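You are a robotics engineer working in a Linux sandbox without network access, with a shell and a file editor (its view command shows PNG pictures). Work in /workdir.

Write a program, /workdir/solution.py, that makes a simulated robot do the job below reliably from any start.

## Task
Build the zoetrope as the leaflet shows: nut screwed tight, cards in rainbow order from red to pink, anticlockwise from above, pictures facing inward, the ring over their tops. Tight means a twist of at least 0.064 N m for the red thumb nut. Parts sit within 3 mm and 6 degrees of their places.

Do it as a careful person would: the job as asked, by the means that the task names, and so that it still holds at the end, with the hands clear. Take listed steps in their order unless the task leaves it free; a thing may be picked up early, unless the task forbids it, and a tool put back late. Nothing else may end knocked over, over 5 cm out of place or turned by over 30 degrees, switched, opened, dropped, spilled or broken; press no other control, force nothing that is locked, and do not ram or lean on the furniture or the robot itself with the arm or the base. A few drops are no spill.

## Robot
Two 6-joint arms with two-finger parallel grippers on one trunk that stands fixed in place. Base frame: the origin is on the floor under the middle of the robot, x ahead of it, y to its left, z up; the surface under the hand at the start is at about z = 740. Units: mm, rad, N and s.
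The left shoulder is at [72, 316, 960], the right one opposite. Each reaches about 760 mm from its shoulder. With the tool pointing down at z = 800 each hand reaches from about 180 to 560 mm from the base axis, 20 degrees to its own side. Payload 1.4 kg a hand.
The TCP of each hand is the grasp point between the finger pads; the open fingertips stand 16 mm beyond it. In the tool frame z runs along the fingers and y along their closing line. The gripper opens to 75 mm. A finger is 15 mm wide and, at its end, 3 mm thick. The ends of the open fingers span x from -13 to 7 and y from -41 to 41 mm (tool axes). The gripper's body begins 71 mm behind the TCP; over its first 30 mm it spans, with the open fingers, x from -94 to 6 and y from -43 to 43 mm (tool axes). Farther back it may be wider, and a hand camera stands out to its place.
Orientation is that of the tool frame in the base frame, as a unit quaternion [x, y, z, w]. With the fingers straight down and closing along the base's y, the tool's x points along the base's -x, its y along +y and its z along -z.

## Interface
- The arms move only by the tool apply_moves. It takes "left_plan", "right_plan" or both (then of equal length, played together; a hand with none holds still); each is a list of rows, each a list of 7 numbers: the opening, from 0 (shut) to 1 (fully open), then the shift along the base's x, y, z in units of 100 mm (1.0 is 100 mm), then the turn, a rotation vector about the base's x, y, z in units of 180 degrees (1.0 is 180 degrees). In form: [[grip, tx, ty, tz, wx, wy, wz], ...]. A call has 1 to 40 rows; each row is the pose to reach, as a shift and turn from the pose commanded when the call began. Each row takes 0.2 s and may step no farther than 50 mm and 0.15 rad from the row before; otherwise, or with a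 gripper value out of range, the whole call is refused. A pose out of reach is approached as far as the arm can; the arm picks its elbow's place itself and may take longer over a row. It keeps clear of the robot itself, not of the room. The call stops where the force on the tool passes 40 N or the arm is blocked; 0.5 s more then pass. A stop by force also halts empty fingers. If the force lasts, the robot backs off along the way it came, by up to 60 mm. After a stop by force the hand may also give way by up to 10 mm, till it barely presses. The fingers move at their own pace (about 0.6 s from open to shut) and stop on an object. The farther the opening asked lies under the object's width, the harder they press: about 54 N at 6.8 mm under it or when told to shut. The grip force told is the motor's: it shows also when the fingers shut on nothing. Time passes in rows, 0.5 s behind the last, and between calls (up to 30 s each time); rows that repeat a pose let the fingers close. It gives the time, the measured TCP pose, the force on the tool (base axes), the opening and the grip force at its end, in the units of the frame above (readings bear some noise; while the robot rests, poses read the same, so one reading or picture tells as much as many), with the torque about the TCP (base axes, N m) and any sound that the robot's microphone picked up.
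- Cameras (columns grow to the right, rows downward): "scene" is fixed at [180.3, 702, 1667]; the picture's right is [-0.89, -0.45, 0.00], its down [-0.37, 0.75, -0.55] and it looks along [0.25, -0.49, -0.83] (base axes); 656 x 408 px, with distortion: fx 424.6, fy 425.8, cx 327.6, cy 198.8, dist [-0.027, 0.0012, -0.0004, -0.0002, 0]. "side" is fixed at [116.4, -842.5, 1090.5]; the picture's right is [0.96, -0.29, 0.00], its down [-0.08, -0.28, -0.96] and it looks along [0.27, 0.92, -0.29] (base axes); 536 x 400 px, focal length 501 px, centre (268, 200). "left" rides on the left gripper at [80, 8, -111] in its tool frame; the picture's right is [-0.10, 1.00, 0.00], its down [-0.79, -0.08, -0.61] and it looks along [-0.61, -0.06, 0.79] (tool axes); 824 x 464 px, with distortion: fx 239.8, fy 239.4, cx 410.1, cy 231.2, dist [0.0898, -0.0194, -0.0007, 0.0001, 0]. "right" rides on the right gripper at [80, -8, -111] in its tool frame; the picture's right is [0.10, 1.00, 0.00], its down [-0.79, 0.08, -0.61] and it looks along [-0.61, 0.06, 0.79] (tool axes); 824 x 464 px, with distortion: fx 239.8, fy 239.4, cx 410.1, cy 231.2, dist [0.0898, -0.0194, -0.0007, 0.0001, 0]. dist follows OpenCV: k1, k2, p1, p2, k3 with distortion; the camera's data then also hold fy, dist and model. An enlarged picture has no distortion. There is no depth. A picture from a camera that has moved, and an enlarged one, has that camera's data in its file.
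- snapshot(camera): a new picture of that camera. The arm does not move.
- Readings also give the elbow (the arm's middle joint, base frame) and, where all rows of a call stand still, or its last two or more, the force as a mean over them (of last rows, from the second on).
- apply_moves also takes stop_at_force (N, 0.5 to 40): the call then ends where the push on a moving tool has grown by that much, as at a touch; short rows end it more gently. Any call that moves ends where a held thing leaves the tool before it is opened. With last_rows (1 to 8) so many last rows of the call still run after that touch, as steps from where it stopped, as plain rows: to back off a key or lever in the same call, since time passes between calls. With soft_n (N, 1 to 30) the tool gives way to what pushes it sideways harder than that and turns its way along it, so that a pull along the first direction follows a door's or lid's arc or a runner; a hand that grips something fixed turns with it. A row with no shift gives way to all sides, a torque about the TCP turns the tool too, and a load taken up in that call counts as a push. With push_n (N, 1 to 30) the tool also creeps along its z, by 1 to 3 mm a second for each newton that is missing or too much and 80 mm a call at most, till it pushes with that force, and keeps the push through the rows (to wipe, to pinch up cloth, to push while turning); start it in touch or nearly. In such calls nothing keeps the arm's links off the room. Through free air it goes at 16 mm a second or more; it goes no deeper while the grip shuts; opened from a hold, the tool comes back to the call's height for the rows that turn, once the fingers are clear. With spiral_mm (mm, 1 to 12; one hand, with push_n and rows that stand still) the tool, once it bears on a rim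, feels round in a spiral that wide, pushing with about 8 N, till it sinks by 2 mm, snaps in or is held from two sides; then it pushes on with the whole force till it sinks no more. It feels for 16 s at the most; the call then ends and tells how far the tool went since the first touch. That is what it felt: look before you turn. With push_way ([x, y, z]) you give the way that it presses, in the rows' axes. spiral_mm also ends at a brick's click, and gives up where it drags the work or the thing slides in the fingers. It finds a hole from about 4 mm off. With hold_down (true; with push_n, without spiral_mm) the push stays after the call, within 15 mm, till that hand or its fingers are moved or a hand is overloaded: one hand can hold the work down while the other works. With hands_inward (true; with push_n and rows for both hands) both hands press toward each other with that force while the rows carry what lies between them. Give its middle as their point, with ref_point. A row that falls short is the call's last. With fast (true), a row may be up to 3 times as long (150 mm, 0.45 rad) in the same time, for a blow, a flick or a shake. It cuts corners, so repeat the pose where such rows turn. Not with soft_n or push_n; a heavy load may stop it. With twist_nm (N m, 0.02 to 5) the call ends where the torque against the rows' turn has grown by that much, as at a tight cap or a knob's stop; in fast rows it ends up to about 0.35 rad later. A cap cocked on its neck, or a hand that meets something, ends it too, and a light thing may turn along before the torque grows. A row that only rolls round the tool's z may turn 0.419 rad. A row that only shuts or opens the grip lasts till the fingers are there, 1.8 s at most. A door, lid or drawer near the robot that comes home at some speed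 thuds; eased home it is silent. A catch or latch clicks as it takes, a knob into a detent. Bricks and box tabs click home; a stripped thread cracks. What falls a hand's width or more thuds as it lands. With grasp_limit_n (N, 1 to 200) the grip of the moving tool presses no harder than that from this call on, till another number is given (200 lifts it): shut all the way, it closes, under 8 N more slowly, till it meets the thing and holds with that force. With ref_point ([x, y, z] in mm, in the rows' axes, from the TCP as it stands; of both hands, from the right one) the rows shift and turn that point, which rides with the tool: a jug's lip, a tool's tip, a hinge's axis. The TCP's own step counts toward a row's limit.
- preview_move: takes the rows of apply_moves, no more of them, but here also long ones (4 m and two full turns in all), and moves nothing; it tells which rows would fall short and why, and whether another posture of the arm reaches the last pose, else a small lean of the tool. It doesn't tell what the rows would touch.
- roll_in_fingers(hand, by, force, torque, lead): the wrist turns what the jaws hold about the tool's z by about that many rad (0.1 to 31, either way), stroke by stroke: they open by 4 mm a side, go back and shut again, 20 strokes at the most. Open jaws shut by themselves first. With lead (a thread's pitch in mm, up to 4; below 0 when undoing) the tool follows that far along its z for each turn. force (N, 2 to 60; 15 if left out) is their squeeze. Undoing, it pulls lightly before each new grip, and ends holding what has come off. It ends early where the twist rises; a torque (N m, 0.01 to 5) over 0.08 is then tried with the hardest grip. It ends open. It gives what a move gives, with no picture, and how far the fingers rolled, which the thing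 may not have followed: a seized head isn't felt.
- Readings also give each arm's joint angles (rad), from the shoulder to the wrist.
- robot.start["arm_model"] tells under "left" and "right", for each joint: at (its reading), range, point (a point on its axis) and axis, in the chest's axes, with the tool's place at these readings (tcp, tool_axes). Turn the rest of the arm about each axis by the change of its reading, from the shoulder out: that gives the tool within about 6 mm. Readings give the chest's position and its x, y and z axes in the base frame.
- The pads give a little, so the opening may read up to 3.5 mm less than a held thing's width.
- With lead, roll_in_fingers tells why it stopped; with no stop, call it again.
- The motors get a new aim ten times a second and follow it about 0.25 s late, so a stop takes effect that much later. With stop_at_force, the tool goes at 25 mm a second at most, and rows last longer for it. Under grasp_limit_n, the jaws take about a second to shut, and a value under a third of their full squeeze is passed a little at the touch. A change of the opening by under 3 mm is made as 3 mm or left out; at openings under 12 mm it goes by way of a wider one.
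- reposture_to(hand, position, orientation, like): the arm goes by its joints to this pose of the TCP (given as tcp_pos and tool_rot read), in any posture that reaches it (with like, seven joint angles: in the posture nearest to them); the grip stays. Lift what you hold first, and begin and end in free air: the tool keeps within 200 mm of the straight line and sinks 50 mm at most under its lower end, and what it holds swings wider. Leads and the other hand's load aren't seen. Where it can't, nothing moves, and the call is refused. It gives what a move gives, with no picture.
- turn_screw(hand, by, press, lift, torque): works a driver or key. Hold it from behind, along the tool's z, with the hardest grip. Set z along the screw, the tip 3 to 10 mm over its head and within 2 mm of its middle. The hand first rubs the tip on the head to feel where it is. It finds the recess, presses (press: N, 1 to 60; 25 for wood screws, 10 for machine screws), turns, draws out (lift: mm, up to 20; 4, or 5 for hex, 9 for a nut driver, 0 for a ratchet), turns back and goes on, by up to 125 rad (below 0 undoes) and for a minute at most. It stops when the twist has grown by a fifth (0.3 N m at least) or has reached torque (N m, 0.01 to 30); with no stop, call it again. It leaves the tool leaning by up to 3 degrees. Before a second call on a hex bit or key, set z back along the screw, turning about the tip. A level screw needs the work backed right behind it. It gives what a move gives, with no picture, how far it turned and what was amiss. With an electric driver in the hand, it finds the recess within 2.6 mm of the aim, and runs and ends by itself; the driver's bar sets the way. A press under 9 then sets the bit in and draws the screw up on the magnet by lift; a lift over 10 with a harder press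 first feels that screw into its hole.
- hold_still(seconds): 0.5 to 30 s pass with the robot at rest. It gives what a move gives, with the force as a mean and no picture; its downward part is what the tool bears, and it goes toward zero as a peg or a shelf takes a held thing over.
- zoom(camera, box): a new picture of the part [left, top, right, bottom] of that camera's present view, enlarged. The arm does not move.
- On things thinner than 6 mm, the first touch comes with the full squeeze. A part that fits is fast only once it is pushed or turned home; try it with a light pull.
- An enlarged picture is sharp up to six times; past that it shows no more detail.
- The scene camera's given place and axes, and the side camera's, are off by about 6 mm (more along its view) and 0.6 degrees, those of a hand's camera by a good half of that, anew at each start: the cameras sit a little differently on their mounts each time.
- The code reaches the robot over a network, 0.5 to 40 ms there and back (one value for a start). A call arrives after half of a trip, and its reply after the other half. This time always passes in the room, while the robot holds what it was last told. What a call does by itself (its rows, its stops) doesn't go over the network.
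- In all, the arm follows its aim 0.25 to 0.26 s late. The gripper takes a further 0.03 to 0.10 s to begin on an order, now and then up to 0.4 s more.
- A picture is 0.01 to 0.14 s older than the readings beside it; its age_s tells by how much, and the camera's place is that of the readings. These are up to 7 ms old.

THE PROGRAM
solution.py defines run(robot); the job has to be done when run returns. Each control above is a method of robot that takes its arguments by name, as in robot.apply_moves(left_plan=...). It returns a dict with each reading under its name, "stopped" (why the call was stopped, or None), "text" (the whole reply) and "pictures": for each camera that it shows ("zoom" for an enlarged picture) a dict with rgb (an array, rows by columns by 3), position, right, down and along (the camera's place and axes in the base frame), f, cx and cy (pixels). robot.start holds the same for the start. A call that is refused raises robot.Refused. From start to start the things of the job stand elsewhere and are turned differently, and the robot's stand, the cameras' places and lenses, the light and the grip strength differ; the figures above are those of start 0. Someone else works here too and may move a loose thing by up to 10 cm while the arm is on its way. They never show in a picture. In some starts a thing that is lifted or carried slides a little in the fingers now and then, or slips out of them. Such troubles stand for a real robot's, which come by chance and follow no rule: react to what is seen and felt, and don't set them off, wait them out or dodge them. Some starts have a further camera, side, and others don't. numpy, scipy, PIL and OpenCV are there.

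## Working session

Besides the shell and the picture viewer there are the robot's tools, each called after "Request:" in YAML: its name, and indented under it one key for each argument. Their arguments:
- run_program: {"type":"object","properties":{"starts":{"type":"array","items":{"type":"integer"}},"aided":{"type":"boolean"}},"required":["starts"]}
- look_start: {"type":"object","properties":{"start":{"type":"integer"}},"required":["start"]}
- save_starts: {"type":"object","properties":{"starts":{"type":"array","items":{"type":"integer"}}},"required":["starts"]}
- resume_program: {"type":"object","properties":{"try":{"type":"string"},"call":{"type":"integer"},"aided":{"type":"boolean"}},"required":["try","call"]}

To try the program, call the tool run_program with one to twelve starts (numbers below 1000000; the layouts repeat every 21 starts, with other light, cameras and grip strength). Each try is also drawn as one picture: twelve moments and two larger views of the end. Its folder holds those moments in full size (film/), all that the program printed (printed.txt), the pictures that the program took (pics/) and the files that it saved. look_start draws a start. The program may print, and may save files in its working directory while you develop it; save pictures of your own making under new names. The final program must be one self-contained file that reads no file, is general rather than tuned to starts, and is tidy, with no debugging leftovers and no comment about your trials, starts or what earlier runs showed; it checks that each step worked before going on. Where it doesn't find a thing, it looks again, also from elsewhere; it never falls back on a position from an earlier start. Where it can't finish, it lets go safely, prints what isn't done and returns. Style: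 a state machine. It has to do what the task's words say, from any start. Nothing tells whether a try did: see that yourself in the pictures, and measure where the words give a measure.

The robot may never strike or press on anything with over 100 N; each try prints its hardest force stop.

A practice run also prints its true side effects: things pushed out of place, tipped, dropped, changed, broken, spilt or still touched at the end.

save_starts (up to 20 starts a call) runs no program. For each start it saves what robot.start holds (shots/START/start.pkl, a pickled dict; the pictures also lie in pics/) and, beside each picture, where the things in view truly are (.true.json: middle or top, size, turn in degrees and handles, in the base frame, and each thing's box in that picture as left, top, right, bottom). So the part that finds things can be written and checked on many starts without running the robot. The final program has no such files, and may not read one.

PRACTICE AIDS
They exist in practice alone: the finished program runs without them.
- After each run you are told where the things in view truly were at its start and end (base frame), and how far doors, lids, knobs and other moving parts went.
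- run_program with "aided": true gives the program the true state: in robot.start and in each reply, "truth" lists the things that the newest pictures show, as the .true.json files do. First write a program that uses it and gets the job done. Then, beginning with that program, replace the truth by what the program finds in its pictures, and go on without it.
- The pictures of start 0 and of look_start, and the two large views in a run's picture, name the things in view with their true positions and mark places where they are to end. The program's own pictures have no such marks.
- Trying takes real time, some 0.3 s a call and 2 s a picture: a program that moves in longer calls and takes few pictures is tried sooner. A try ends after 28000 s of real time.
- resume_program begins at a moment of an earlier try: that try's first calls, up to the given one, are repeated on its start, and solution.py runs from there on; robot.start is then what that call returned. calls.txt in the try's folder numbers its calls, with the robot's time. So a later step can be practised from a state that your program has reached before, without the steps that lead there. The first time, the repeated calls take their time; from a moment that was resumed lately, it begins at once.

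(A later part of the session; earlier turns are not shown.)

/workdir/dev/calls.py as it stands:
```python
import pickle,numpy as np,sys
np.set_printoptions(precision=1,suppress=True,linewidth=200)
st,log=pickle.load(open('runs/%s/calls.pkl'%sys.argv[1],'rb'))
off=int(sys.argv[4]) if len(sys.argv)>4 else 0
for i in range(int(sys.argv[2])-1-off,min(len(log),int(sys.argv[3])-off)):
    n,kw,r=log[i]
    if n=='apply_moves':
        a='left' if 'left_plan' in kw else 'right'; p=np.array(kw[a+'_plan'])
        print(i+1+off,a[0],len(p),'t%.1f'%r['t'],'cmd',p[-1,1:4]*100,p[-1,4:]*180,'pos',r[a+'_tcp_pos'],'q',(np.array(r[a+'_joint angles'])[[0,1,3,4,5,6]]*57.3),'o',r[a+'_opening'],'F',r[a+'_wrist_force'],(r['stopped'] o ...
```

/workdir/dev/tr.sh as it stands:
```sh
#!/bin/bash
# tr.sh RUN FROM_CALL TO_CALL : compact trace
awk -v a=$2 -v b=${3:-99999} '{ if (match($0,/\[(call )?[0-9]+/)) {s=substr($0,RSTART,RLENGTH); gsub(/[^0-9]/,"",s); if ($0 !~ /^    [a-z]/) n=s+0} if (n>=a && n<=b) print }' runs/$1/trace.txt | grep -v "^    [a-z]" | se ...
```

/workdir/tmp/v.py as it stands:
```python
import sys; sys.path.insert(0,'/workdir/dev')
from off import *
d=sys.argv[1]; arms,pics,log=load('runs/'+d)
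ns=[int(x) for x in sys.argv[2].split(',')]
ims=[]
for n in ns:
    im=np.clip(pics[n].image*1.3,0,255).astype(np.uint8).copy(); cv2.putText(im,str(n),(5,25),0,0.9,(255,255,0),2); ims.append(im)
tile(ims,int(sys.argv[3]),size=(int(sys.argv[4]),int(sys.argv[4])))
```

```bash
cd /workdir && ls runs/032_start3 runs/032_start3/film; cat runs/032_start3/printed.txt | head -40; dev/tr.sh 032_start3 0 | head -220
```

```text
runs/032_start3:
calls.pkl
calls.txt
ck_0041.pkl
ck_0057.pkl
ck_0112.pkl
ck_0126.pkl
ck_0164.pkl
ck_0198.pkl
film
film.png
pics
printed.txt
solution.py
trace.txt

runs/032_start3/film:
00_0s.png
01_28s.png
02_46s.png
03_79s.png
04_112s.png
05_142s.png
06_168s.png
07_209s.png
08_260s.png
09_332s.png
10_392s.png
11_487s.png
start_nut: the turntable is not to be seen
start_nut: the turntable is not to be seen
start_nut: the stand was not where it had been
start_nut: the turntable is not to be seen
start_nut: the turntable is not to be seen
start_nut: the turntable is not to be seen
Not done: the step 'start_nut' and those after it.
 [4] calibrate_fingers finger [-0.81 0.6 4.12] [-0. -0. 0.] 0.93 at [-0.81 0.6 4.12]
 [24] calibrate_fingers finger [-0.05 3.12 -3.82] [0. -0. -0.] 0.90 at [-0.05 3.12 -3.82]
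== checkpoint 41 t=70 next: place_stand (cpu 9)
 [41 t=70] pick(left, stand, tilt30)
 [43] look stand [1.79 0.44 0.51] [-0.28 -0.53 -0.] 0.91 at [537.22 22.5 740.51]
 [51] look_at_load stand [1.7 -0.54 -1.73] [-0.9 -1.52 -0.] 0.98 at [530.69 27.37 757.78]
 [51 t=83] put(left, [375. 35. 740.])
 [53] look_at_load stand [0.37 -0.14 -0.68] [-0.1 -0.11 -0.] 0.93 at [367.5 40.83 756.41]
 [57] look stand [-0.1 0.21 0.17] [-0.16 -0.5 -0.] 0.98 at [376.47 33.52 740.17]
== checkpoint 57 t=90 next: mount_lower_collar (cpu 1)
 [57 t=90] bring(collar)
 [57 t=90] drag(collar, [-63.54 29.38 0.])
 [59] look collar [0.03 0.11 0.63] [0.02 -0.11 0.] 1.00 at [694.22 6.9 740.63]
 [63] look collar [1.48 -2.61 0.28] [0.1 -0.16 0.] 1.00 at [632.17 33.67 740.91]
 [63 t=105] bring(collar)
 [63 t=105] pick(left, collar, tilt38)
 [65] look collar [-0.94 -0.36 -1.92] [0.07 0.05 0.] 1.00 at [631.23 33.31 738.99]
 [70] look_at_load collar [-0.23 0.26 0.28] [0.39 0.2 -0.] 1.00 at [629.11 33.75 760.48]
 [70 t=118] put(left, [580. 45. 740.])
 [72] look_at_load collar [-0.03 -0.01 0.02] [0.15 -0.19 0.] 1.00 at [578.99 46.1 759.39]
 [76] look collar [0.09 0.02 -0.12] [0.08 0.02 0.] 1.00 at [579.97 44.59 739.88]
 [76 t=124] pick(left, collar, tilt30)
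 [78] look collar [-0.86 -0.47 -0.54] [0.1 0.06 0.] 0.96 at [579.1 44.13 739.34]
 [83] look_at_load collar [-0.21 0.29 0.62] [0.59 0.72 0.] 1.00 at [577.1 45.72 761.33]
 [84 t=134] hover(left, -0.26, 120.0, [0 0])
 [85] look_at_load collar [0.11 -0.05 -0.05] [-0.02 0.02 0.] 1.00 at [374.99 34.63 866.65]
 [86] look stand [0.86 -0.87 -0.22] [-0.05 -0.15 -0.] 1.00 at [377.16 32.5 739.94]
 [90] look_at_load collar [0.03 -0.01 -0.01] [0.01 -0.02 0.] 1.00 at [376.2 32.25 859.74]
 [91] look stand [-0.56 -0.2 -0.56] [0.04 -0.13 -0.] 1.00 at [376.58 32.4 739.39]
 [95] look_at_load collar [0.04 -0.03 -0.02] [-0.07 0.02 0.] 1.00 at [376.61 32.11 859.49]
 [96] look stand [0.58 0.56 -0.13] [0. -0.17 -0.] 1.00 at [377.24 32.85 739.26]
 [99] look_at_load collar [-0.18 0.1 0.1] [0.09 0.13 0.] 1.00 at [376.61 33.38 859.34]
 [100] look stand [0.28 0.77 0.33] [-0.11 -0.15 -0.] 0.97 at [377.65 33.56 739.58]
 [103 t=142] let_down(left, 43.0)
 [108] let_down -> 1.0 lag [-0.7 0.34 -0.01]
 [110 t=151] is_seated(left, collar)
 [111] look stand [-0.16 -0.41 -0.49] [-0.22 -0.71 -0.] 0.95 at [377.42 33.19 739.09]
 [112] is_seated collar [-0.25 -0.06 0.16] [0. 0. 0.] 1.00 at [376.7 33.41 779.25]
 [112] is_seated -> 1.0 lag [0.76 -0.33 -1.27]
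== checkpoint 112 t=151 next: make_room (cpu 5)
 [112 t=151] bring(collar)
 [112 t=151] pick(left, collar, tilt38)
 [114] look collar [-1.19 0.06 -0.65] [0. 0.06 0.] 1.00 at [670.88 213.31 739.35]
 [120] look_at_load collar [0.7 -0.09 0.97] [0.75 -0.51 -0.] 1.00 at [669.39 213.61 760.16]
 [120 t=163] put(left, [595. 270. 740.])
 [122] look_at_load collar [-0.04 -0.01 -0.01] [0.39 1.05 -0.] 1.00 at [594.82 268.49 759.53]
 [126] look collar [-0.92 -0.52 0.09] [0.24 0.05 0.] 1.00 at [595.6 270.42 740.09]
== checkpoint 126 t=172 next: mount_turntable (cpu 2)
 [126 t=172] pick(right, turntable, tilt20)
 [129] look turntable [0.62 -1.12 -0.59] [0.07 -0.63 0.] 1.00 at [479.96 -181.16 739.41]
 [137] look_at_load turntable [0.84 -0.14 -0.44] [0.07 -0.32 0.] 1.00 at [478.82 -182.32 762.38]
 [138 t=193] hover(right, 0.53, 120.0, [0 0])
 [139] look_at_load turntable [0.02 0.04 0.02] [0.12 -0.06 0.] 0.85 at [375.73 32.64 866.75]
 [140] look stand [-0.39 1.87 -2.39] [0.04 -0.04 -0.] 1.00 at [377.36 35.09 736.71]
 [142] look_at_load turntable [-0.06 0.02 0.04] [-0.04 0.03 0.] 0.83 at [377.02 35.08 857.26]
 [143] look stand [-0.21 0.64 -2.12] [0.04 -0.01 -0.] 0.88 at [377.26 35.76 734.59]
 [147] look_at_load turntable [-0. 0.01 0.] [-0. -0.01 0.] 0.83 at [377.97 36.31 854.49]
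 [148] look stand [-0.45 0.44 -1.22] [0.04 0.03 -0.] 1.00 at [376.89 36.27 733.36]
 [151] look_at_load turntable [-0.03 0. 0.01] [-0. 0.03 0.] 0.83 at [376.94 36.14 853.12]
 [152] look stand [-0.13 0.53 -0.33] [0.01 0. 0.] 1.00 at [376.86 36.82 733.03]
 [155 t=201] let_down(right, 55.0)
 [161] let_down -> 1.0 lag [-2.98 -3.7 2.89]
 [163 t=210] is_seated(right, turntable)
 [164] look turntable [-0.73 -2.17 6.23] [0.5 -0.36 -0.] 0.86 at [375.76 34.8 791.27]
 [164] slots 0.99 at [375.86 34.86 790.92] yaw -9.8
 [164] is_seated -> 1.0 lag [0.18 0.57 0.01]
== checkpoint 164 t=210 next: mount_upper_collar (cpu 1)
 [164 t=210] pick(left, collar, tilt20)
 [167] look collar [1.43 0.62 0.9] [-0.03 -0.03 -0.] 1.00 at [595.12 271.89 741.]
 [173] look_at_load collar [0.68 -0.26 -0.02] [0.11 0.38 0.] 1.00 at [595.43 272.38 763.45]
 [174 t=233] hover(left, -0.22, 120.0, [0 0])
 [175] look_at_load collar [0.18 -0.11 -0.15] [-0.02 -0.09 -0.] 1.00 at [375.52 36.4 867.55]
 [176] look turntable [-0.07 0.18 2.49] [0.1 -0.2 0.] 0.86 at [375.82 35.05 793.41]
 [176] slots 0.98 at [375.85 35.01 793.14] yaw -9.6
 [180] look_at_load collar [0.07 -0.03 -0.06] [-0.02 -0.19 -0.] 1.00 at [376.62 34.38 861.82]
 [181] look turntable [-0.3 -0.34 -0.05] [0.12 -0.17 -0.] 0.89 at [375.5 34.72 793.09]
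 [181] slots 0.98 at [375.57 34.67 792.73] yaw -9.7
 [185] look_at_load collar [-0.02 0. 0.02] [-0.08 0.03 0.] 1.00 at [374.96 34.58 860.46]
 [186] look turntable [-0.27 -0.5 0.67] [0.11 -0.16 0.] 0.89 at [375.22 34.22 793.4]
 [186] slots 0.98 at [375.29 34.2 793.07] yaw -9.7
 [190] look_at_load collar [-0.04 0.01 0.03] [-0.06 0.1 0.] 1.00 at [374.77 34.28 861.55]
 [191] look turntable [0.15 0.2 -0.04] [0.15 -0.12 0.] 0.86 at [375.47 34.37 793.03]
 [191] slots 0.99 at [375.51 34.33 792.69] yaw -9.7
 [191 t=240] let_down(left, 95.0)
 [194] let_down -> 1.0 lag [1.13 1.07 0.31]
 [196 t=246] is_seated(left, collar)
 [197] look turntable [0.6 1.15 0.79] [0.13 -0.14 0.] 0.93 at [376.29 35.36 793.48]
 [197] slots 0.99 at [376.33 35.31 793.16] yaw -9.6
 [198] is_seated collar [0. -0.07 -0.84] [0. -0.01 -0.] 1.00 at [376.18 35.11 832.31]
 [198] is_seated -> 1.0 lag [0.64 0.29 -1.95]
== checkpoint 198 t=246 next: start_nut (cpu 2)
 [198 t=246] pick(left, nut, tilt0)
 [200] look nut [1.51 -1.2 1.86] [0.03 -0.17 -0.] 0.84 at [574.31 211.88 741.86]
 [207] look_at_load nut [-0.06 0.4 -0.45] [0.39 -0.36 -0.] 0.96 at [574.13 211.85 763.52]
 [208 t=265] hover(left, -1.22, 118.0, [0 0])
 [209] look_at_load nut [-0.12 -0.2 0.25] [0.1 0.8 0.] 0.94 at [376.29 35.46 868.8]
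 [210] look turntable [-1.47 -1.2 0.61] [0.21 0.06 -0.] 0.85 at [374.68 34.37 793.76]
 [210] slots 0.98 at [374.73 34.38 793.45] yaw -9.6
 [213] look_at_load nut [-0.06 -0.47 0.6] [0.32 0.24 -0.] 0.90 at [374.82 33.61 860.14]
 [214] look turntable [0.26 0.07 0.46] [0.17 0.08 0.] 0.85 at [375. 34.4 793.9]
 [214] slots 0.99 at [375.08 34.42 793.59] yaw -9.5
 [216] look_at_load nut [-0.02 0.01 -0.04] [-0.21 0.39 -0.] 0.88 at [375.47 34.01 859.77]
 [217] look turntable [-0.05 -0.01 0.04] [0.15 0.07 0.] 0.85 at [375.03 34.42 793.63]
 [217] slots 0.99 at [375.09 34.42 793.31] yaw -9.5
 [220] look_at_load nut [-0.33 -1.06 1.62] [0.14 0.23 0.] 0.91 at [378.84 34.36 852.96]
 [221] look turntable [2.15 -0.39 -0.06] [-0. 0.25 0.] 0.80 at [377.14 33.68 793.25]
 [221] slots 0.99 at [377.16 33.64 792.82] yaw -9.6
 [222 t=278] hover(left, -1.22, 118.0, [0 0])
 [223] look_at_load nut [0.07 -0.24 0.29] [-0.01 -0.54 -0.] 0.87 at [373.86 33.93 857.52]
 [224] look turntable [-6.39 -1.98 4.61] [-0.18 0.17 0.] 0.65 at [370.53 32.75 797.43]
 [224] slots 0.98 at [370.43 32.71 797.67] yaw -9.8
 [229] look_at_load nut [0.06 0.13 -0.31] [-0.07 0.07 0.] 0.89 at [372.56 32.55 863.08]
 [230] look turntable [5. 0.93 6.05] [-0.01 -0.5 0.] 0.87 at [375.52 32.78 803.72]
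 [230] slots 0.98 at [375.54 32.84 803.36] yaw -25.4
 [233] look_at_load nut [0.03 0.13 -0.17] [0.16 0.12 0.] 0.89 at [374.2 32.85 869.08]
 [234] look turntable [1.35 0.85 6.52] [0.11 -0.48 0.] 0.90 at [377.12 33.03 809.89]
 [234] slots 0.98 at [377.15 33.09 809.49] yaw -25.3
 [236] look_at_load nut [-0.04 0.03 0.03] [0.49 -0.07 0.] 0.89 at [375.96 33.11 875.61]
 [237] look turntable [1.29 0.65 6.8] [0.07 -0.49 0.] 0.90 at [378.59 33.13 816.29]
 [237] slots 0.97 at [378.66 33.17 815.94] yaw -25.2
 [243] look_at_load nut [-0. -0.1 0.11] [-0.13 0.04 0.] 0.83 at [371.77 30.45 871.72]
 [244] look turntable [-8.31 -7.77 -3.] [-0.01 0.3 0.] 0.57 at [367.83 29.68 812.94]
 [244] slots 0.95 at [367.97 29.44 812.04] yaw -8.7
 [245 t=305] hover(left, -1.22, 118.0, [1.2 0.])
 [246] look_at_load nut [-0.04 -0.04 0.03] [-0.3 0.17 0.] 0.85 at [371.99 30.15 883.46]
 [247] look turntable [1.28 -2.82 1.92] [0.03 -0.03 0.] 0.34 at [368.81 26.46 813.96]
 [247] slots 0.43 at [368.9 27.61 818.41] yaw -8.6
 [249] look turntable [-0.21 -0.46 0.95] [-0.08 -0.04 -0.] 0.36 at [369.03 25.48 813.]
 [249] slots 0.27 at [369.66 26.58 816.11] yaw -8.4
 [250] look turntable [-0.29 -0.19 1.46] [0.01 -0.08 -0.] 0.33 at [368.99 25.75 813.5]
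 [250] slots 0.28 at [369.57 26.92 817.09] yaw -8.6
 [250 t=305] find_again(turntable)
 [265] look turntable [0. 0. 0.] [0. 0. 0.] 0.00 at [309.31 776.47 812.04]
!! TROUBLE at call 271
start_nut: the turntable is not to be seen
 [call 273 apply_moves] heard: thud
 [273 t=340] hover(left, -1.25, 118.0, [0 0])
 [274] look_at_load nut [0.24 0.14 -2.79] [-1.2 0.02 0.] 0.98 at [374.22 30.98 881.8]
 [275] look turntable [1.01 1.97 8.34] [0.2 0. 0.] 0.40 at [369.26 31.24 820.38]
 [275] slots 0.33 at [370.42 30.19 820.51] yaw -17.5
 [277] look turntable [0.71 8. -0.72] [-0.14 -0.13 0.] 0.45 at [372.92 37.03 811.32]
 [277] slots 0.39 at [372.64 35.06 813.59] yaw -21.0
 [278] look turntable [-2.26 0.63 8.05] [0.19 -0.02 0.] 0.45 at [369.11 31.68 820.09]
 [278] slots 0.42 at [370.29 29.66 821.23] yaw -18.3
 [281] look turntable [2.25 0.15 -0.24] [-0.07 0.02 0.] 0.11 at [794.85 -186.69 811.8]
 [281 t=340] find_again(turntable)
 [300] look turntable [7.6 -3.28 -0.15] [-0.03 0.07 -0.] 0.14 at [662.12 98.13 811.89]
!! TROUBLE at call 304
start_nut: the turntable is not to be seen
 [call 306 apply_moves] heard: thud, thud, thud
 [306 t=372] hover(left, -1.25, 118.0, [0 0])
 [307] look_at_load nut [0.04 -1.07 0.68] [0.53 -0.22 0.] 0.96 at [368.59 30.21 887.92]
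 [312] look turntable [-8.8 -18.29 -2.38] [-0.29 0.45 0.] 0.34 at [442.27 416.11 809.66]
 [312] slots 0.27 at [442.52 415.73 808.54] yaw -27.1
 [313] look turntable [-0.22 5.93 -0.19] [0. 0. 0.] 0.07 at [789.38 -183.91 811.85]
 [313 t=372] find_again(turntable)
 [323] look turntable [7.92 8.19 -0.56] [-0.01 0.11 0.] 0.62 at [422.41 387.28 811.49]
 [323] slots 0.68 at [422.89 387.21 812.37] yaw -25.1
!! TROUBLE at call 323
start_nut: the stand was not where it had been
 [325 t=392] hover(left, -0.29, 118.0, [0 0])
 [326] look_at_load nut [0.04 0.07 -0.06] [0.4 -0.38 -0.] 0.96 at [422.66 388.33 888.27]
 [329] look turntable [-3.5 -2.79 3.23] [0.02 0.09 0.] 0.40 at [426.14 376.46 815.61]
 [329] slots 0.26 at [425.45 375.44 814.99] yaw -26.4
 [330] look turntable [2.2 1.97 2.59] [0.07 -0.03 -0.] 0.28 at [415.11 378.99 814.96]
 [330 t=392] find_again(turntable)
 [334] look turntable [2.86 -27.92 0.65] [-0.15 -0.05 0.] 0.36 at [441.59 399.51 813.02]
 [334] slots 0.27 at [441.46 399.28 812.32] yaw -27.8
 [348] look turntable [3.28 -25.76 0.24] [-0.02 0.17 -0.] 0.33 at [443.53 401.38 812.62]
 [348] slots 0.27 at [443.06 401.18 812.02] yaw -27.8
 [351] look turntable [-0.17 -1.93 -1.1] [0.01 0.04 -0.] 0.07 at [783.66 136.98 811.27]
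 [call 352 apply_moves] the right forearm leant on something, up to 4 N
 [358] look turntable [0.32 9.47 -1.14] [0.02 -0.34 -0.] 0.33 at [412.31 394.44 811.23]
 [358] slots 0.27 at [412.27 395.71 811.69] yaw -24.9
 [363] look turntable [2.5 10.42 0.36] [-0.02 0.02 0.] 0.12 at [739.29 -143.23 812.73]
!! TROUBLE at call 363
start_nut: the turntable is not to be seen
 [365 t=425] hover(left, -0.29, 118.0, [0 0])
 [366] look_at_load nut [0.07 0.4 -0.44] [0.75 -0.24 0.] 0.93 at [422.11 387.97 887.64]
 [369] look turntable [-4.09 -2.12 2.85] [-0. 0.05 0.] 0.33 at [425.9 375.82 815.22]
 [369] slots 0.27 at [424.86 374.34 815.42] yaw -26.9
 [370] look turntable [-1.41 2.93 2.81] [0.02 -0.05 -0.] 0.33 at [413.74 376.71 815.18]
 [370] slots 0.21 at [414.79 376.38 816.56] yaw -23.6
 [370 t=425] find_again(turntable)
 [374] look turntable [6.08 -17.04 0.59] [-0.16 -0.07 0.] 0.34 at [442.82 399.17 812.96]
 [374] slots 0.26 at [442.55 398.81 812.32] yaw -27.8
 [388] look turntable [5.9 -17.36 1.29] [-0.1 -0.01 0.] 0.33 at [443.22 400.28 813.66]
 [388] slots 0.26 at [442.91 400. 813.02] yaw -27.8
 [391] look turntable [2.48 -1.24 -1.84] [0.02 0.06 -0.] 0.09 at [786.07 136.21 810.53]
 [call 392 apply_moves] the right forearm leant on something, up to 4 N
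 [395] look turntable [-1.1 -25.58 -1.27] [-0.01 -0.13 -0.] 0.32 at [446.02 394.09 811.1]
 [395] slots 0.27 at [446.3 393.65 811.05] yaw -23.9
 [403] look turntable [10.94 -2.33 0.15] [0.01 -0.01 0.] 0.14 at [740.39 -156.46 812.53]
!! TROUBLE at call 403
start_nut: the turntable is not to be seen
 [405 t=457] hover(left, -0.29, 118.0, [0 0])
 [406] look_at_load nut [0.03 0.12 -0.08] [0.54 -0.19 -0.] 0.96 at [422.07 387.02 888.93]
 [407] look turntable [-0.03 -9.06 -4.25] [0.02 0.06 0.] 0.31 at [419.01 379.03 808.13]
 [407] slots 0.07 at [416.84 378.77 809.27] yaw -46.8
 [410] look turntable [8.46 9.4 4.61] [0.11 -0.13 -0.] 0.32 at [423.15 377.91 816.99]
 [410] slots 0.27 at [423.68 373.88 817.24] yaw -26.7
 [410 t=457] find_again(turntable)
 [414] look turntable [3.13 -26.33 1.46] [0.03 0.04 -0.] 0.36 at [442.05 397.4 813.84]
 [414] slots 0.27 at [441.55 397.34 813.28] yaw -27.7
 [428] look turntable [2.34 -31.53 0.93] [-0.21 0.08 -0.] 0.32 at [443.23 399.56 813.31]
 [428] slots 0.26 at [443.01 399.09 812.6] yaw -27.8
 [431] look turntable [1.57 1.18 -1.8] [0.01 0.07 -0.] 0.09 at [786.02 135.4 810.58]
 [call 432 apply_moves] the right forearm leant on something, up to 4 N
 [438] look turntable [-0.55 10.55 -1.24] [0.1 -0.39 -0.] 0.40 at [412.73 392.91 811.13]
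 [438] slots 0.26 at [412.79 393.41 811.83] yaw -25.1
 [443] look turntable [2.78 11.07 0.34] [-0.02 0.01 0.] 0.12 at [739.43 -142.73 812.71]
!! TROUBLE at call 443
start_nut: the turntable is not to be seen
Not done: the 'start_nut' and those after it.
```

```bash
cd /workdir && cat runs/032_start11/printed.txt | head -12; dev/tr.sh 032_start11 0 | head -50; python3 dev/calls.py 032_start11 40 70
```

```text
place_stand: the stand is not to be seen
place_stand: the stand is not to be seen
place_stand: the stand is not to be seen
place_stand: the stand is not to be seen
place_stand: the stand is not to be seen
place_stand: the stand is not to be seen
Not done: the step 'place_stand' and those after it.
 [4] calibrate_fingers finger [1.22 1.21 0.59] [0. 0. -0.] 0.97 at [1.22 1.21 0.59]
 [24] calibrate_fingers finger [-3.46 1.01 3.98] [0. 0. -0.] 0.99 at [-3.46 1.01 3.98]
== checkpoint 41 t=71 next: place_stand (cpu 8)
 [41 t=71] pick(left, stand, tilt0)
 [43] look stand [0.05 1.36 -0.77] [-0.07 -0.03 -0.] 1.00 at [475.49 175.1 739.23]
 [51] look_at_load stand [0.77 -0.47 0.41] [-0.42 -0.24 -0.] 1.00 at [478.56 174.58 760.08]
 [51 t=82] put(left, [375. 85. 740.])
 [53] look_at_load stand [-0.58 0.18 1.19] [-1.08 0.23 -0.] 0.90 at [377.13 82.95 759.28]
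 [call 55 apply_moves] heard: thud
 [57] look stand [-0.79 2.07 2.76] [-0.05 -0.02 -0.] 0.07 at [374.3 87.76 742.76]
 [57 t=90] find_again(stand)
 [60] look stand [18.11 19.77 0.6] [-0.01 0.01 -0.] 0.12 at [499.38 324.46 740.6]
 [61] look stand [0.86 -0.62 0.02] [0. 0. 0.] 0.04 at [698.58 223.47 740.02]
 [62] look stand [25.9 6.99 1.4] [-0. -0.02 0.] 0.18 at [731.74 224.98 741.4]
 [63] look stand [11.42 -0.65 0.08] [0.02 -0.02 0.] 0.18 at [668.13 344.18 740.08]
 [66] look stand [16.64 15.07 0.48] [-0.01 0.01 -0.] 0.19 at [498.4 324.06 740.48]
 [67] look stand [4.37 -9.9 0.19] [-0. -0. -0.] 0.08 at [720.38 170.81 740.19]
 [68] look stand [2.91 -3.51 -0.01] [-0.01 0. 0.] 0.17 at [667.55 345.04 739.99]
 [69] look stand [2.75 -3.55 0.05] [-0. -0.01 -0.] 0.15 at [667.38 345.06 740.05]
 [72] look stand [1.17 -3.05 -0.04] [0. -0. -0.] 0.15 at [457.85 308.51 739.96]
 [73] look stand [1.33 -6.59 -0.07] [0. -0. -0.] 0.10 at [457.98 305.42 739.93]
 [74] look stand [20.12 14.73 0.59] [0.02 0.09 0.] 0.25 at [732.44 202.9 740.59]
 [75] look stand [19.43 2.85 0.77] [0. 0.01 -0.] 0.10 at [720.35 222.75 740.77]
 [76] look stand [-1.56 5.47 0.05] [-0. -0. 0.] 0.05 at [654.56 352.93 740.05]
 [79] look stand [22.44 17.44 1.55] [0.04 -0.02 -0.] 0.18 at [736.2 205.26 741.55]
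 [80] look stand [0. 0. 0.] [0. 0. 0.] 0.00 at [699.94 227.88 740.]
 [81] look stand [0. 0. 0.] [0. 0. 0.] 0.00 at [646.83 343.75 740.]
 [84] look stand [-16.18 3.56 -0.15] [-0. -0. 0.] 0.10 at [458.49 319.39 739.85]
 [85] look stand [3.65 -0.15 0.16] [-0. -0. 0.] 0.09 at [705.66 226.24 740.16]
 [86] look stand [4.61 -2.87 0.19] [-0.02 -0.03 0.] 0.15 at [657.42 341.65 740.19]
!! TROUBLE at call 88
place_stand: the stand is not to be seen
 [88 t=106] pick(left, stand, tilt0)
 [90] look stand [-1.04 -1.21 2.12] [-0.04 -0. 0.] 0.07 at [373.08 84.71 742.12]
 [90 t=109] find_again(stand)
 [93] look stand [1.63 10.75 0.16] [-0. 0. -0.] 0.04 at [482.31 318.7 740.16]
 [94] look stand [0.64 -0.47 0.01] [0. 0. 0.] 0.04 at [699.1 220.86 740.01]
 [95] look stand [22.93 8.73 1.46] [-0. -0.05 0.] 0.16 at [731.89 222.54 741.46]
 [96] look stand [0.21 -0.67 -0.01] [0. 0. -0.] 0.04 at [658.37 346.16 739.99]
 [99] look stand [16.69 14.31 0.46] [-0.01 0.01 0.] 0.17 at [498.95 317.23 740.46]
 [100] look stand [6. -9.58 0.27] [-0. -0. 0.] 0.04 at [723.3 169.84 740.27]
 [101] look stand [2.4 -4.25 0.11] [-0.01 -0.04 -0.] 0.24 at [667.86 344.68 740.11]
 [102] look stand [2.6 -4.03 -0.11] [-0.01 0.03 0.] 0.18 at [668.12 344.83 739.89]
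 [105] look stand [-1.22 5.7 -0.23] [0.02 0.01 -0.] 0.17 at [456.79 316.46 739.77]
 [106] look stand [0.98 -2.98 -0.04] [0. -0. -0.] 0.14 at [457.58 307.93 739.96]
 [107] look stand [27.59 12.4 1.35] [0.02 0.04 -0.] 0.20 at [737.66 198.02 741.35]
 [108] look stand [6.95 -3.87 0.2] [0. 0. 0.] 0.04 at [704.75 221.34 740.2]
 [109] look stand [-1.39 6.32 0.08] [-0. -0. -0.] 0.09 at [654.23 354.45 740.08]
 [112] look stand [22.15 17.47 1.57] [0.05 -0.02 0.] 0.21 at [736.02 206.46 741.57]
 [113] look stand [0. 0. 0.] [0. 0. 0.] 0.00 at [698.79 234.17 740.]
40 l 8 t70.9 cmd [154.4 -97.6   0.4] [ -0.2  -0.1 -15.7] pos [542.0, 278.2, 930.6] q [ 2.5 55.7 32.9 80.8 90.2  1.9] o 75.0 F [-6.2, 0.6, -1.9] 
42 l 6 t73.2 cmd [ -72.8 -103.3  -42.2] [  1.9  12.  -14.3] pos [469.6, 174.2, 886.8] q [16.9 51.6 51.8 78.2 90.1  1.9] o 34.1 F [-8.4, 3.2, -0.9] 
44 l 1 t74.6 cmd [ 0.5  1.2 -0.5] [-0.1 -0.1  0.1] pos [470.0, 174.6, 886.8] q [16.8 51.6 51.8 78.2 90.   1.9] o 26.2 F [-0.7, 0.2, 0.5] 
45 l 10 t77.1 cmd [ -0.4   1.  -56.5] [-0.1 -0.  -0. ] pos [471.0, 176.0, 831.6] q [16.6 52.7 62.2 66.1 90.   1.7] o 26.2 F [0.0, -1.4, 0.8] 
46 l 1 t77.9 cmd [-1.4 -0.4 -1.3] [ 0.2  0.4 -0.1] pos [469.7, 175.0, 829.4] q [16.8 53.1 62.1 66.2 90.   1.8] o 26.2 F [-2.4, 1.3, 0.2] 
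47 l 1 t78.6 cmd [-0.1  0.6  0.9] [ 0.   0.1 -0. ] pos [469.2, 175.5, 829.3] q [16.7 53.  62.3 66.2 90.   1.8] o 26.2 F [1.4, 0.2, -1.1] 
48 l 1 t79.4 cmd [0.3 0.1 1.1] [-0.1 -0.  -0. ] pos [469.3, 175.4, 831.0] q [16.6 52.9 62.  66.5 89.6  1.7] o 26.2 F [-3.8, 1.3, -0.4] 
49 l 1 t80.3 cmd [0. 0. 0.] [0. 0. 0.] pos [468.9, 175.6, 830.8] q [16.7 53.  61.9 66.7 89.7  1.4] o 7.4 F [-4.9, 1.8, -0.5] 
50 l 6 t82.1 cmd [ 0.2 -0.1 25. ] [-0. -0. -0.] pos [471.4, 176.1, 851.2] q [16.5 52.4 58.3 70.7 89.7  1.4] o 7.4 F [0.9, -1.4, -4.8] 
52 l 10 t84.8 cmd [-100.9  -88.2   -4.7] [  0.3   0.2 -17.3] pos [370.5, 86.5, 849.1] q [34.2 39.  82.4 59.9 89.8  1.9] o 7.4 F [-0.1, -0.9, -1.9] 
54 l 6 t86.6 cmd [ -2.7  -0.1 -21.1] [ 1.4 -0.1 -0.1] pos [367.3, 87.0, 832.0] q [34.9 40.5 84.3 57.4 90.9  2.3] o 7.4 F [-0.4, 2.0, 2.6] 
55 l 1 t87.8 cmd [0. 0. 0.] [0. 0. 0.] pos [365.9, 87.4, 830.8] q [35.  40.7 84.2 57.7 91.1  2.3] o 22.4 F [-1.5, 2.4, 1.2] 
56 l 7 t89.7 cmd [ 2.2 -2.6 57.8] [-0.5 -0.4 -0.1] pos [369.0, 84.6, 887.4] q [35.1 37.8 75.7 68.8 91.1  2.3] o 22.4 F [-0.4, -0.2, -1.0] 
58 l 5 t91.5 cmd [-71.7  52.7  70.5] [-8.1 -9.7  0.2] pos [296.8, 137.6, 956.7] q [ 34.1   3.3 105.6  60.6  89.8   1.6] o 75.0 F [2.6, -2.2, 1.4] 
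64 l 4 t93.7 cmd [-14.4  78.8  19.8] [ 0.2 -0.  14. ] pos [283.2, 216.5, 977.4] q [ 20.2  -7.6 111.4  65.7  90.    1.8] o 75.0 F [0.0, 0.0, 0.7] 
70 l 6 t96.2 cmd [-64.5 -93.4   0.5] [ -0.4   0.1 -28. ] pos [217.6, 122.9, 977.7] q [ 47.7  -7.8 111.4  65.8  89.5   1.5] o 75.0 F [-2.5, 0.5, -2.2] 
```

```bash
cd /workdir && cat runs/032_start9/printed.txt | head -12; dev/tr.sh 032_start9 0 | head -50; python3 dev/calls.py 032_start9 40 70; grep "^    [a-z]" runs/032_start9/trace.txt runs/032_start11/trace.txt
```

```text
place_stand: the left arm was stopped: stopped in row 5 (left hand): the force on the tool passed its limit at 44 N (the readings are from after the stop); the commanded 
place_stand: the left arm was stopped: stopped in row 5 (left hand): the force on the tool passed its limit at 45 N (the readings are from after the stop); the commanded 
place_stand: the left arm was stopped: stopped in row 5 (left hand): the force on the tool passed its limit at 52 N (the readings are from after the stop); the commanded 
place_stand: the left arm was stopped: stopped in row 5 (left hand): the force on the tool passed its limit at 46 N (the readings are from after the stop); the commanded 
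place_stand: the left arm was stopped: stopped in row 5 (left hand): the force on the tool passed its limit at 47 N (the readings are from after the stop); the commanded 
place_stand: the left arm was stopped: stopped in row 5 (left hand): the force on the tool passed its limit at 48 N (the readings are from after the stop); the commanded 
Not done: the step 'place_stand' and those after it.
 [4] calibrate_fingers finger [4.76 -0.09 -7.23] [-0. -0. 0.] 0.75 at [4.76 -0.09 -7.23]
 [24] calibrate_fingers finger [-3.67 0.19 4.17] [-0. 0. 0.] 0.94 at [-3.67 0.19 4.17]
== checkpoint 41 t=70 next: place_stand (cpu 9)
 [41 t=70] bring(collar)
 [41 t=70] pick(left, collar, tilt0)
 [43] look collar [1.85 -0.48 0.89] [0.01 0.08 0.] 1.00 at [364.53 41.72 740.89]
 [call 45] STOPPED stopped in row 5 (left hand): the force on the tool passed its limit at 44 N (the readings are from after the stop); the 
!! TROUBLE at call 45
place_stand: the left arm was stopped: stopped in row 5 (left hand): the force on the tool passed its limit at 44 N (the readings are from a
 [47 t=80] bring(collar)
 [47 t=80] pick(left, collar, tilt0)
 [49] look collar [-0.25 1. -0.83] [0.02 0.09 0.] 1.00 at [364.28 42.73 740.06]
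 [call 51] STOPPED stopped in row 5 (left hand): the force on the tool passed its limit at 45 N (the readings are from after the stop); the 
!! TROUBLE at call 51
place_stand: the left arm was stopped: stopped in row 5 (left hand): the force on the tool passed its limit at 45 N (the readings are from a
 [53 t=85] bring(collar)
 [53 t=85] pick(left, collar, tilt0)
 [55] look collar [-0.17 0.58 -0.34] [0.07 0.04 0.] 1.00 at [364.11 43.3 739.71]
 [call 57] STOPPED stopped in row 5 (left hand): the force on the tool passed its limit at 52 N (the readings are from after the stop); the 
!! TROUBLE at call 57
place_stand: the left arm was stopped: stopped in row 5 (left hand): the force on the tool passed its limit at 52 N (the readings are from a
 [59 t=91] bring(collar)
 [59 t=91] pick(left, collar, tilt0)
 [61] look collar [-0.33 0.6 -0.3] [-0.02 0.13 0.] 1.00 at [363.78 43.9 739.41]
 [call 63] STOPPED stopped in row 5 (left hand): the force on the tool passed its limit at 46 N (the readings are from after the stop); the 
!! TROUBLE at call 63
place_stand: the left arm was stopped: stopped in row 5 (left hand): the force on the tool passed its limit at 46 N (the readings are from a
 [65 t=97] bring(collar)
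 [65 t=97] pick(left, collar, tilt0)
 [67] look collar [-0.37 0.7 0.31] [0.03 0.06 0.] 1.00 at [363.42 44.6 739.72]
 [call 69] STOPPED stopped in row 5 (left hand): the force on the tool passed its limit at 47 N (the readings are from after the stop); the 
!! TROUBLE at call 69
place_stand: the left arm was stopped: stopped in row 5 (left hand): the force on the tool passed its limit at 47 N (the readings are from a
 [71 t=102] bring(collar)
 [71 t=102] pick(left, collar, tilt0)
 [73] look collar [0.21 0.58 -0.] [0.01 0.08 0.] 1.00 at [363.63 45.18 739.72]
 [call 75] STOPPED stopped in row 5 (left hand): the force on the tool passed its limit at 48 N (the readings are from after the stop); the 
!! TROUBLE at call 75
place_stand: the left arm was stopped: stopped in row 5 (left hand): the force on the tool passed its limit at 48 N (the readings are from a
Not done: the 'place_stand' and those after it.
40 l 7 t70.2 cmd [160.6   6.9  -0.6] [-0.  -0.1 -0.7] pos [496.2, 328.1, 928.3] q [-3.6 39.1 63.  67.9 90.1 -0.8] o 75.0 F [-6.2, -0.2, -1.6] 
42 l 15 t74.6 cmd [-135.8 -276.9 -139.3] [  3.1  11.7 -43.1] pos [361.3, 50.1, 791.4] q [39.5 47.6 81.5 52.7 89.4 -0.9] o 47.8 F [0.0, -0.2, 4.9] 
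44 l 1 t75.9 cmd [ 1.5  0.5 -1.6] [ 0.1 -0.  -0.1] pos [361.8, 50.3, 790.6] q [39.4 47.6 81.7 52.4 89.3 -1. ] o 40.0 F [-5.3, 3.5, 7.7] 
45 l 5 t77.8 cmd [  0.6   0.2 -28.8] [0.2 0.  0. ] pos [360.7, 49.8, 790.3] q [39.4 47.7 81.5 52.7 88.8 -1.2] o 39.9 F [-1.9, 1.6, 10.6] stopped in row 5 (left hand): the force on the tool passed i
46 l 1 t78.7 cmd [0. 0. 0.] [0. 0. 0.] pos [361.7, 50.7, 790.0] q [39.2 47.5 81.9 52.1 89.  -1. ] o 51.9 F [-2.7, 2.5, 9.0] 
47 l 1 t79.5 cmd [ 2.1  0.8 -0.5] [ 0.4 -0.4  0. ] pos [362.0, 51.3, 790.9] q [39.2 47.9 81.2 53.1 89.1 -1. ] o 52.0 F [-4.9, 3.3, 10.7] 
48 l 2 t80.6 cmd [ 0. -0.  0.] [0.  0.1 0.1] pos [362.0, 50.9, 790.9] q [39.3 47.9 81.2 53.  89.2 -1.2] o 48.0 F [-2.3, 1.4, 10.5] 
50 l 1 t82.0 cmd [ 0.5  0.7 -2. ] [ 0.1 -0.3  0.1] pos [361.8, 50.1, 790.2] q [39.4 47.9 81.2 52.8 89.2 -1.3] o 40.0 F [-2.7, 2.0, 13.2] 
51 l 5 t83.5 cmd [  0.3   1.4 -29.2] [ 0.3 -0.2  0.4] pos [361.7, 49.6, 789.2] q [39.3 47.7 81.9 52.  88.8 -1.4] o 39.9 F [-4.1, 2.6, 13.3] stopped in row 5 (left hand): the force on the tool passed i
52 l 1 t84.4 cmd [0. 0. 0.] [0. 0. 0.] pos [363.4, 49.2, 788.6] q [39.4 47.7 81.8 51.6 89.3 -1.1] o 51.7 F [-2.5, 4.1, 14.4] 
53 l 1 t85.2 cmd [ 0.8  2.  -0.3] [ 0.7 -0.1  0.4] pos [364.1, 50.2, 788.6] q [39.3 47.8 81.7 51.7 89.4 -1.1] o 51.9 F [-5.7, 3.5, 14.9] 
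54 l 2 t86.3 cmd [ 0. -0.  0.] [0.  0.1 0.1] pos [363.7, 49.8, 788.8] q [39.3 47.8 81.6 51.8 89.2 -1.2] o 47.8 F [-3.7, 3.7, 13.7] 
56 l 1 t87.6 cmd [-1.4  2.3 -0.2] [0.6 0.3 0.2] pos [363.2, 49.4, 788.5] q [39.3 47.9 81.6 51.9 89.  -1.2] o 40.0 F [-1.4, 0.5, 16.1] 
57 l 5 t89.1 cmd [ -1.3   2.7 -27.9] [0.6 0.1 0.2] pos [362.6, 47.8, 788.1] q [39.3 47.7 81.9 51.4 88.4 -1.4] o 39.9 F [-3.6, 3.4, 14.6] stopped in row 5 (left hand): the force on the tool passed i
58 l 1 t90.0 cmd [0. 0. 0.] [0. 0. 0.] pos [365.0, 47.1, 787.4] q [39.2 47.8 81.9 50.9 88.6 -1.4] o 51.9 F [-3.9, 3.5, 13.9] 
59 l 1 t90.8 cmd [-0.3  4.3  0.5] [ 1.3 -0.   0.4] pos [364.6, 48.4, 788.0] q [39.2 48.  81.4 51.7 88.8 -1.3] o 52.0 F [-2.5, 2.0, 15.6] 
60 l 2 t91.9 cmd [ 0. -0.  0.] [0.1 0.  0. ] pos [364.5, 48.5, 788.1] q [39.3 48.  81.4 51.7 89.  -1.3] o 48.0 F [-1.6, 1.0, 15.3] 
62 l 1 t93.2 cmd [-2.5  4.3  0.2] [0.8 0.3 0.4] pos [364.7, 48.1, 787.3] q [39.2 47.7 82.1 50.8 88.8 -1.4] o 40.2 F [-1.7, -0.7, 14.4] 
63 l 5 t94.8 cmd [ -3.2   4.6 -27. ] [1.3 0.6 0.4] pos [365.2, 45.6, 786.2] q [39.4 47.5 82.5 49.9 88.5 -1.5] o 39.9 F [-3.7, 2.9, 14.1] stopped in row 5 (left hand): the force on the tool passed i
64 l 1 t95.7 cmd [0. 0. 0.] [0. 0. 0.] pos [366.6, 45.4, 785.7] q [39.3 47.6 82.5 49.6 88.6 -1.5] o 51.9 F [-4.3, 4.8, 14.3] 
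65 l 2 t96.7 cmd [-3.2  7.2  2.1] [2.  0.8 0.6] pos [366.9, 47.8, 786.6] q [39.1 47.6 82.3 50.2 89.  -1.4] o 52.0 F [-2.1, 2.1, 12.9] 
66 l 2 t97.8 cmd [0.1 0.  0. ] [-0.   0.1  0. ] pos [366.4, 47.5, 787.0] q [39.3 47.9 81.8 50.8 89.1 -1.4] o 48.0 F [-4.1, 2.3, 14.8] 
68 l 2 t98.8 cmd [-4.8  5.9  1.6] [1.2 0.9 0.4] pos [365.3, 47.2, 786.6] q [39.2 47.7 82.1 50.5 88.5 -1.7] o 40.3 F [-0.6, -2.5, 12.9] 
69 l 5 t100.4 cmd [ -4.2   6.2 -26. ] [1.7 0.6 0.5] pos [366.4, 43.7, 784.6] q [39.3 47.5 82.8 48.9 88.1 -1.8] o 40.0 F [-7.6, 5.3, 16.2] stopped in row 5 (left hand): the force on the tool passed i
70 l 1 t101.3 cmd [0. 0. 0.] [0. 0. 0.] pos [367.7, 43.0, 784.2] q [39.2 47.4 83.  48.3 88.  -1.5] o 52.0 F [-0.1, 0.4, 13.9] 
runs/032_start9/trace.txt:    stand [464.99  60.64 740.  ]
runs/032_start9/trace.txt:    turntable [ 541.65 -179.84  740.  ]
runs/032_start9/trace.txt:    ring [ 462.22 -364.71  740.  ]
runs/032_start9/trace.txt:    nut [ 358.99 -160.55  740.  ]
runs/032_start9/trace.txt:    collar [535.17 -57.7  740.  ]
runs/032_start9/trace.txt:    collar [362.69  42.2  740.  ]
runs/032_start9/trace.txt:    rack [411.39 321.54 740.  ]
runs/032_start9/trace.txt:    rack [571.57 325.36 740.  ]
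runs/032_start9/trace.txt:    red card [407.74 222.61 745.  ]
runs/032_start9/trace.txt:    pink card [410.17 288.56 745.  ]
runs/032_start9/trace.txt:    yellow card [412.6  354.52 745.  ]
runs/032_start9/trace.txt:    blue card [415.03 420.47 745.  ]
runs/032_start9/trace.txt:    teal card [609.36 233.85 745.  ]
runs/032_start9/trace.txt:    orange card [584.17 294.86 745.  ]
runs/032_start9/trace.txt:    purple card [558.97 355.86 745.  ]
runs/032_start9/trace.txt:    green card [533.78 416.86 745.  ]
runs/032_start11/trace.txt:    stand [475.44 173.74 740.  ]
runs/032_start11/trace.txt:    turntable [711.03  25.52 740.  ]
runs/032_start11/trace.txt:    ring [ 512.97 -323.37  740.  ]
runs/032_start11/trace.txt:    nut [ 745.89 -104.98  740.  ]
runs/032_start11/trace.txt:    collar [533.38  40.7  740.  ]
runs/032_start11/trace.txt:    collar [588.92 221.14 740.  ]
runs/032_start11/trace.txt:    rack [460.53 393.73 740.  ]
runs/032_start11/trace.txt:    rack [691.24 272.66 740.  ]
runs/032_start11/trace.txt:    red card [464.39 294.81 745.  ]
runs/032_start11/trace.txt:    pink card [461.82 360.76 745.  ]
runs/032_start11/trace.txt:    yellow card [459.25 426.71 745.  ]
runs/032_start11/trace.txt:    blue card [456.67 492.66 745.  ]
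runs/032_start11/trace.txt:    teal card [726.26 180.06 745.  ]
runs/032_start11/trace.txt:    orange card [702.91 241.79 745.  ]
runs/032_start11/trace.txt:    purple card [679.57 303.52 745.  ]
runs/032_start11/trace.txt:    green card [656.22 365.26 745.  ]
```

```bash
cd /workdir && python3 tmp/v.py 032_start11 43,53,57,59 2 700
```

```text
(no output)
```

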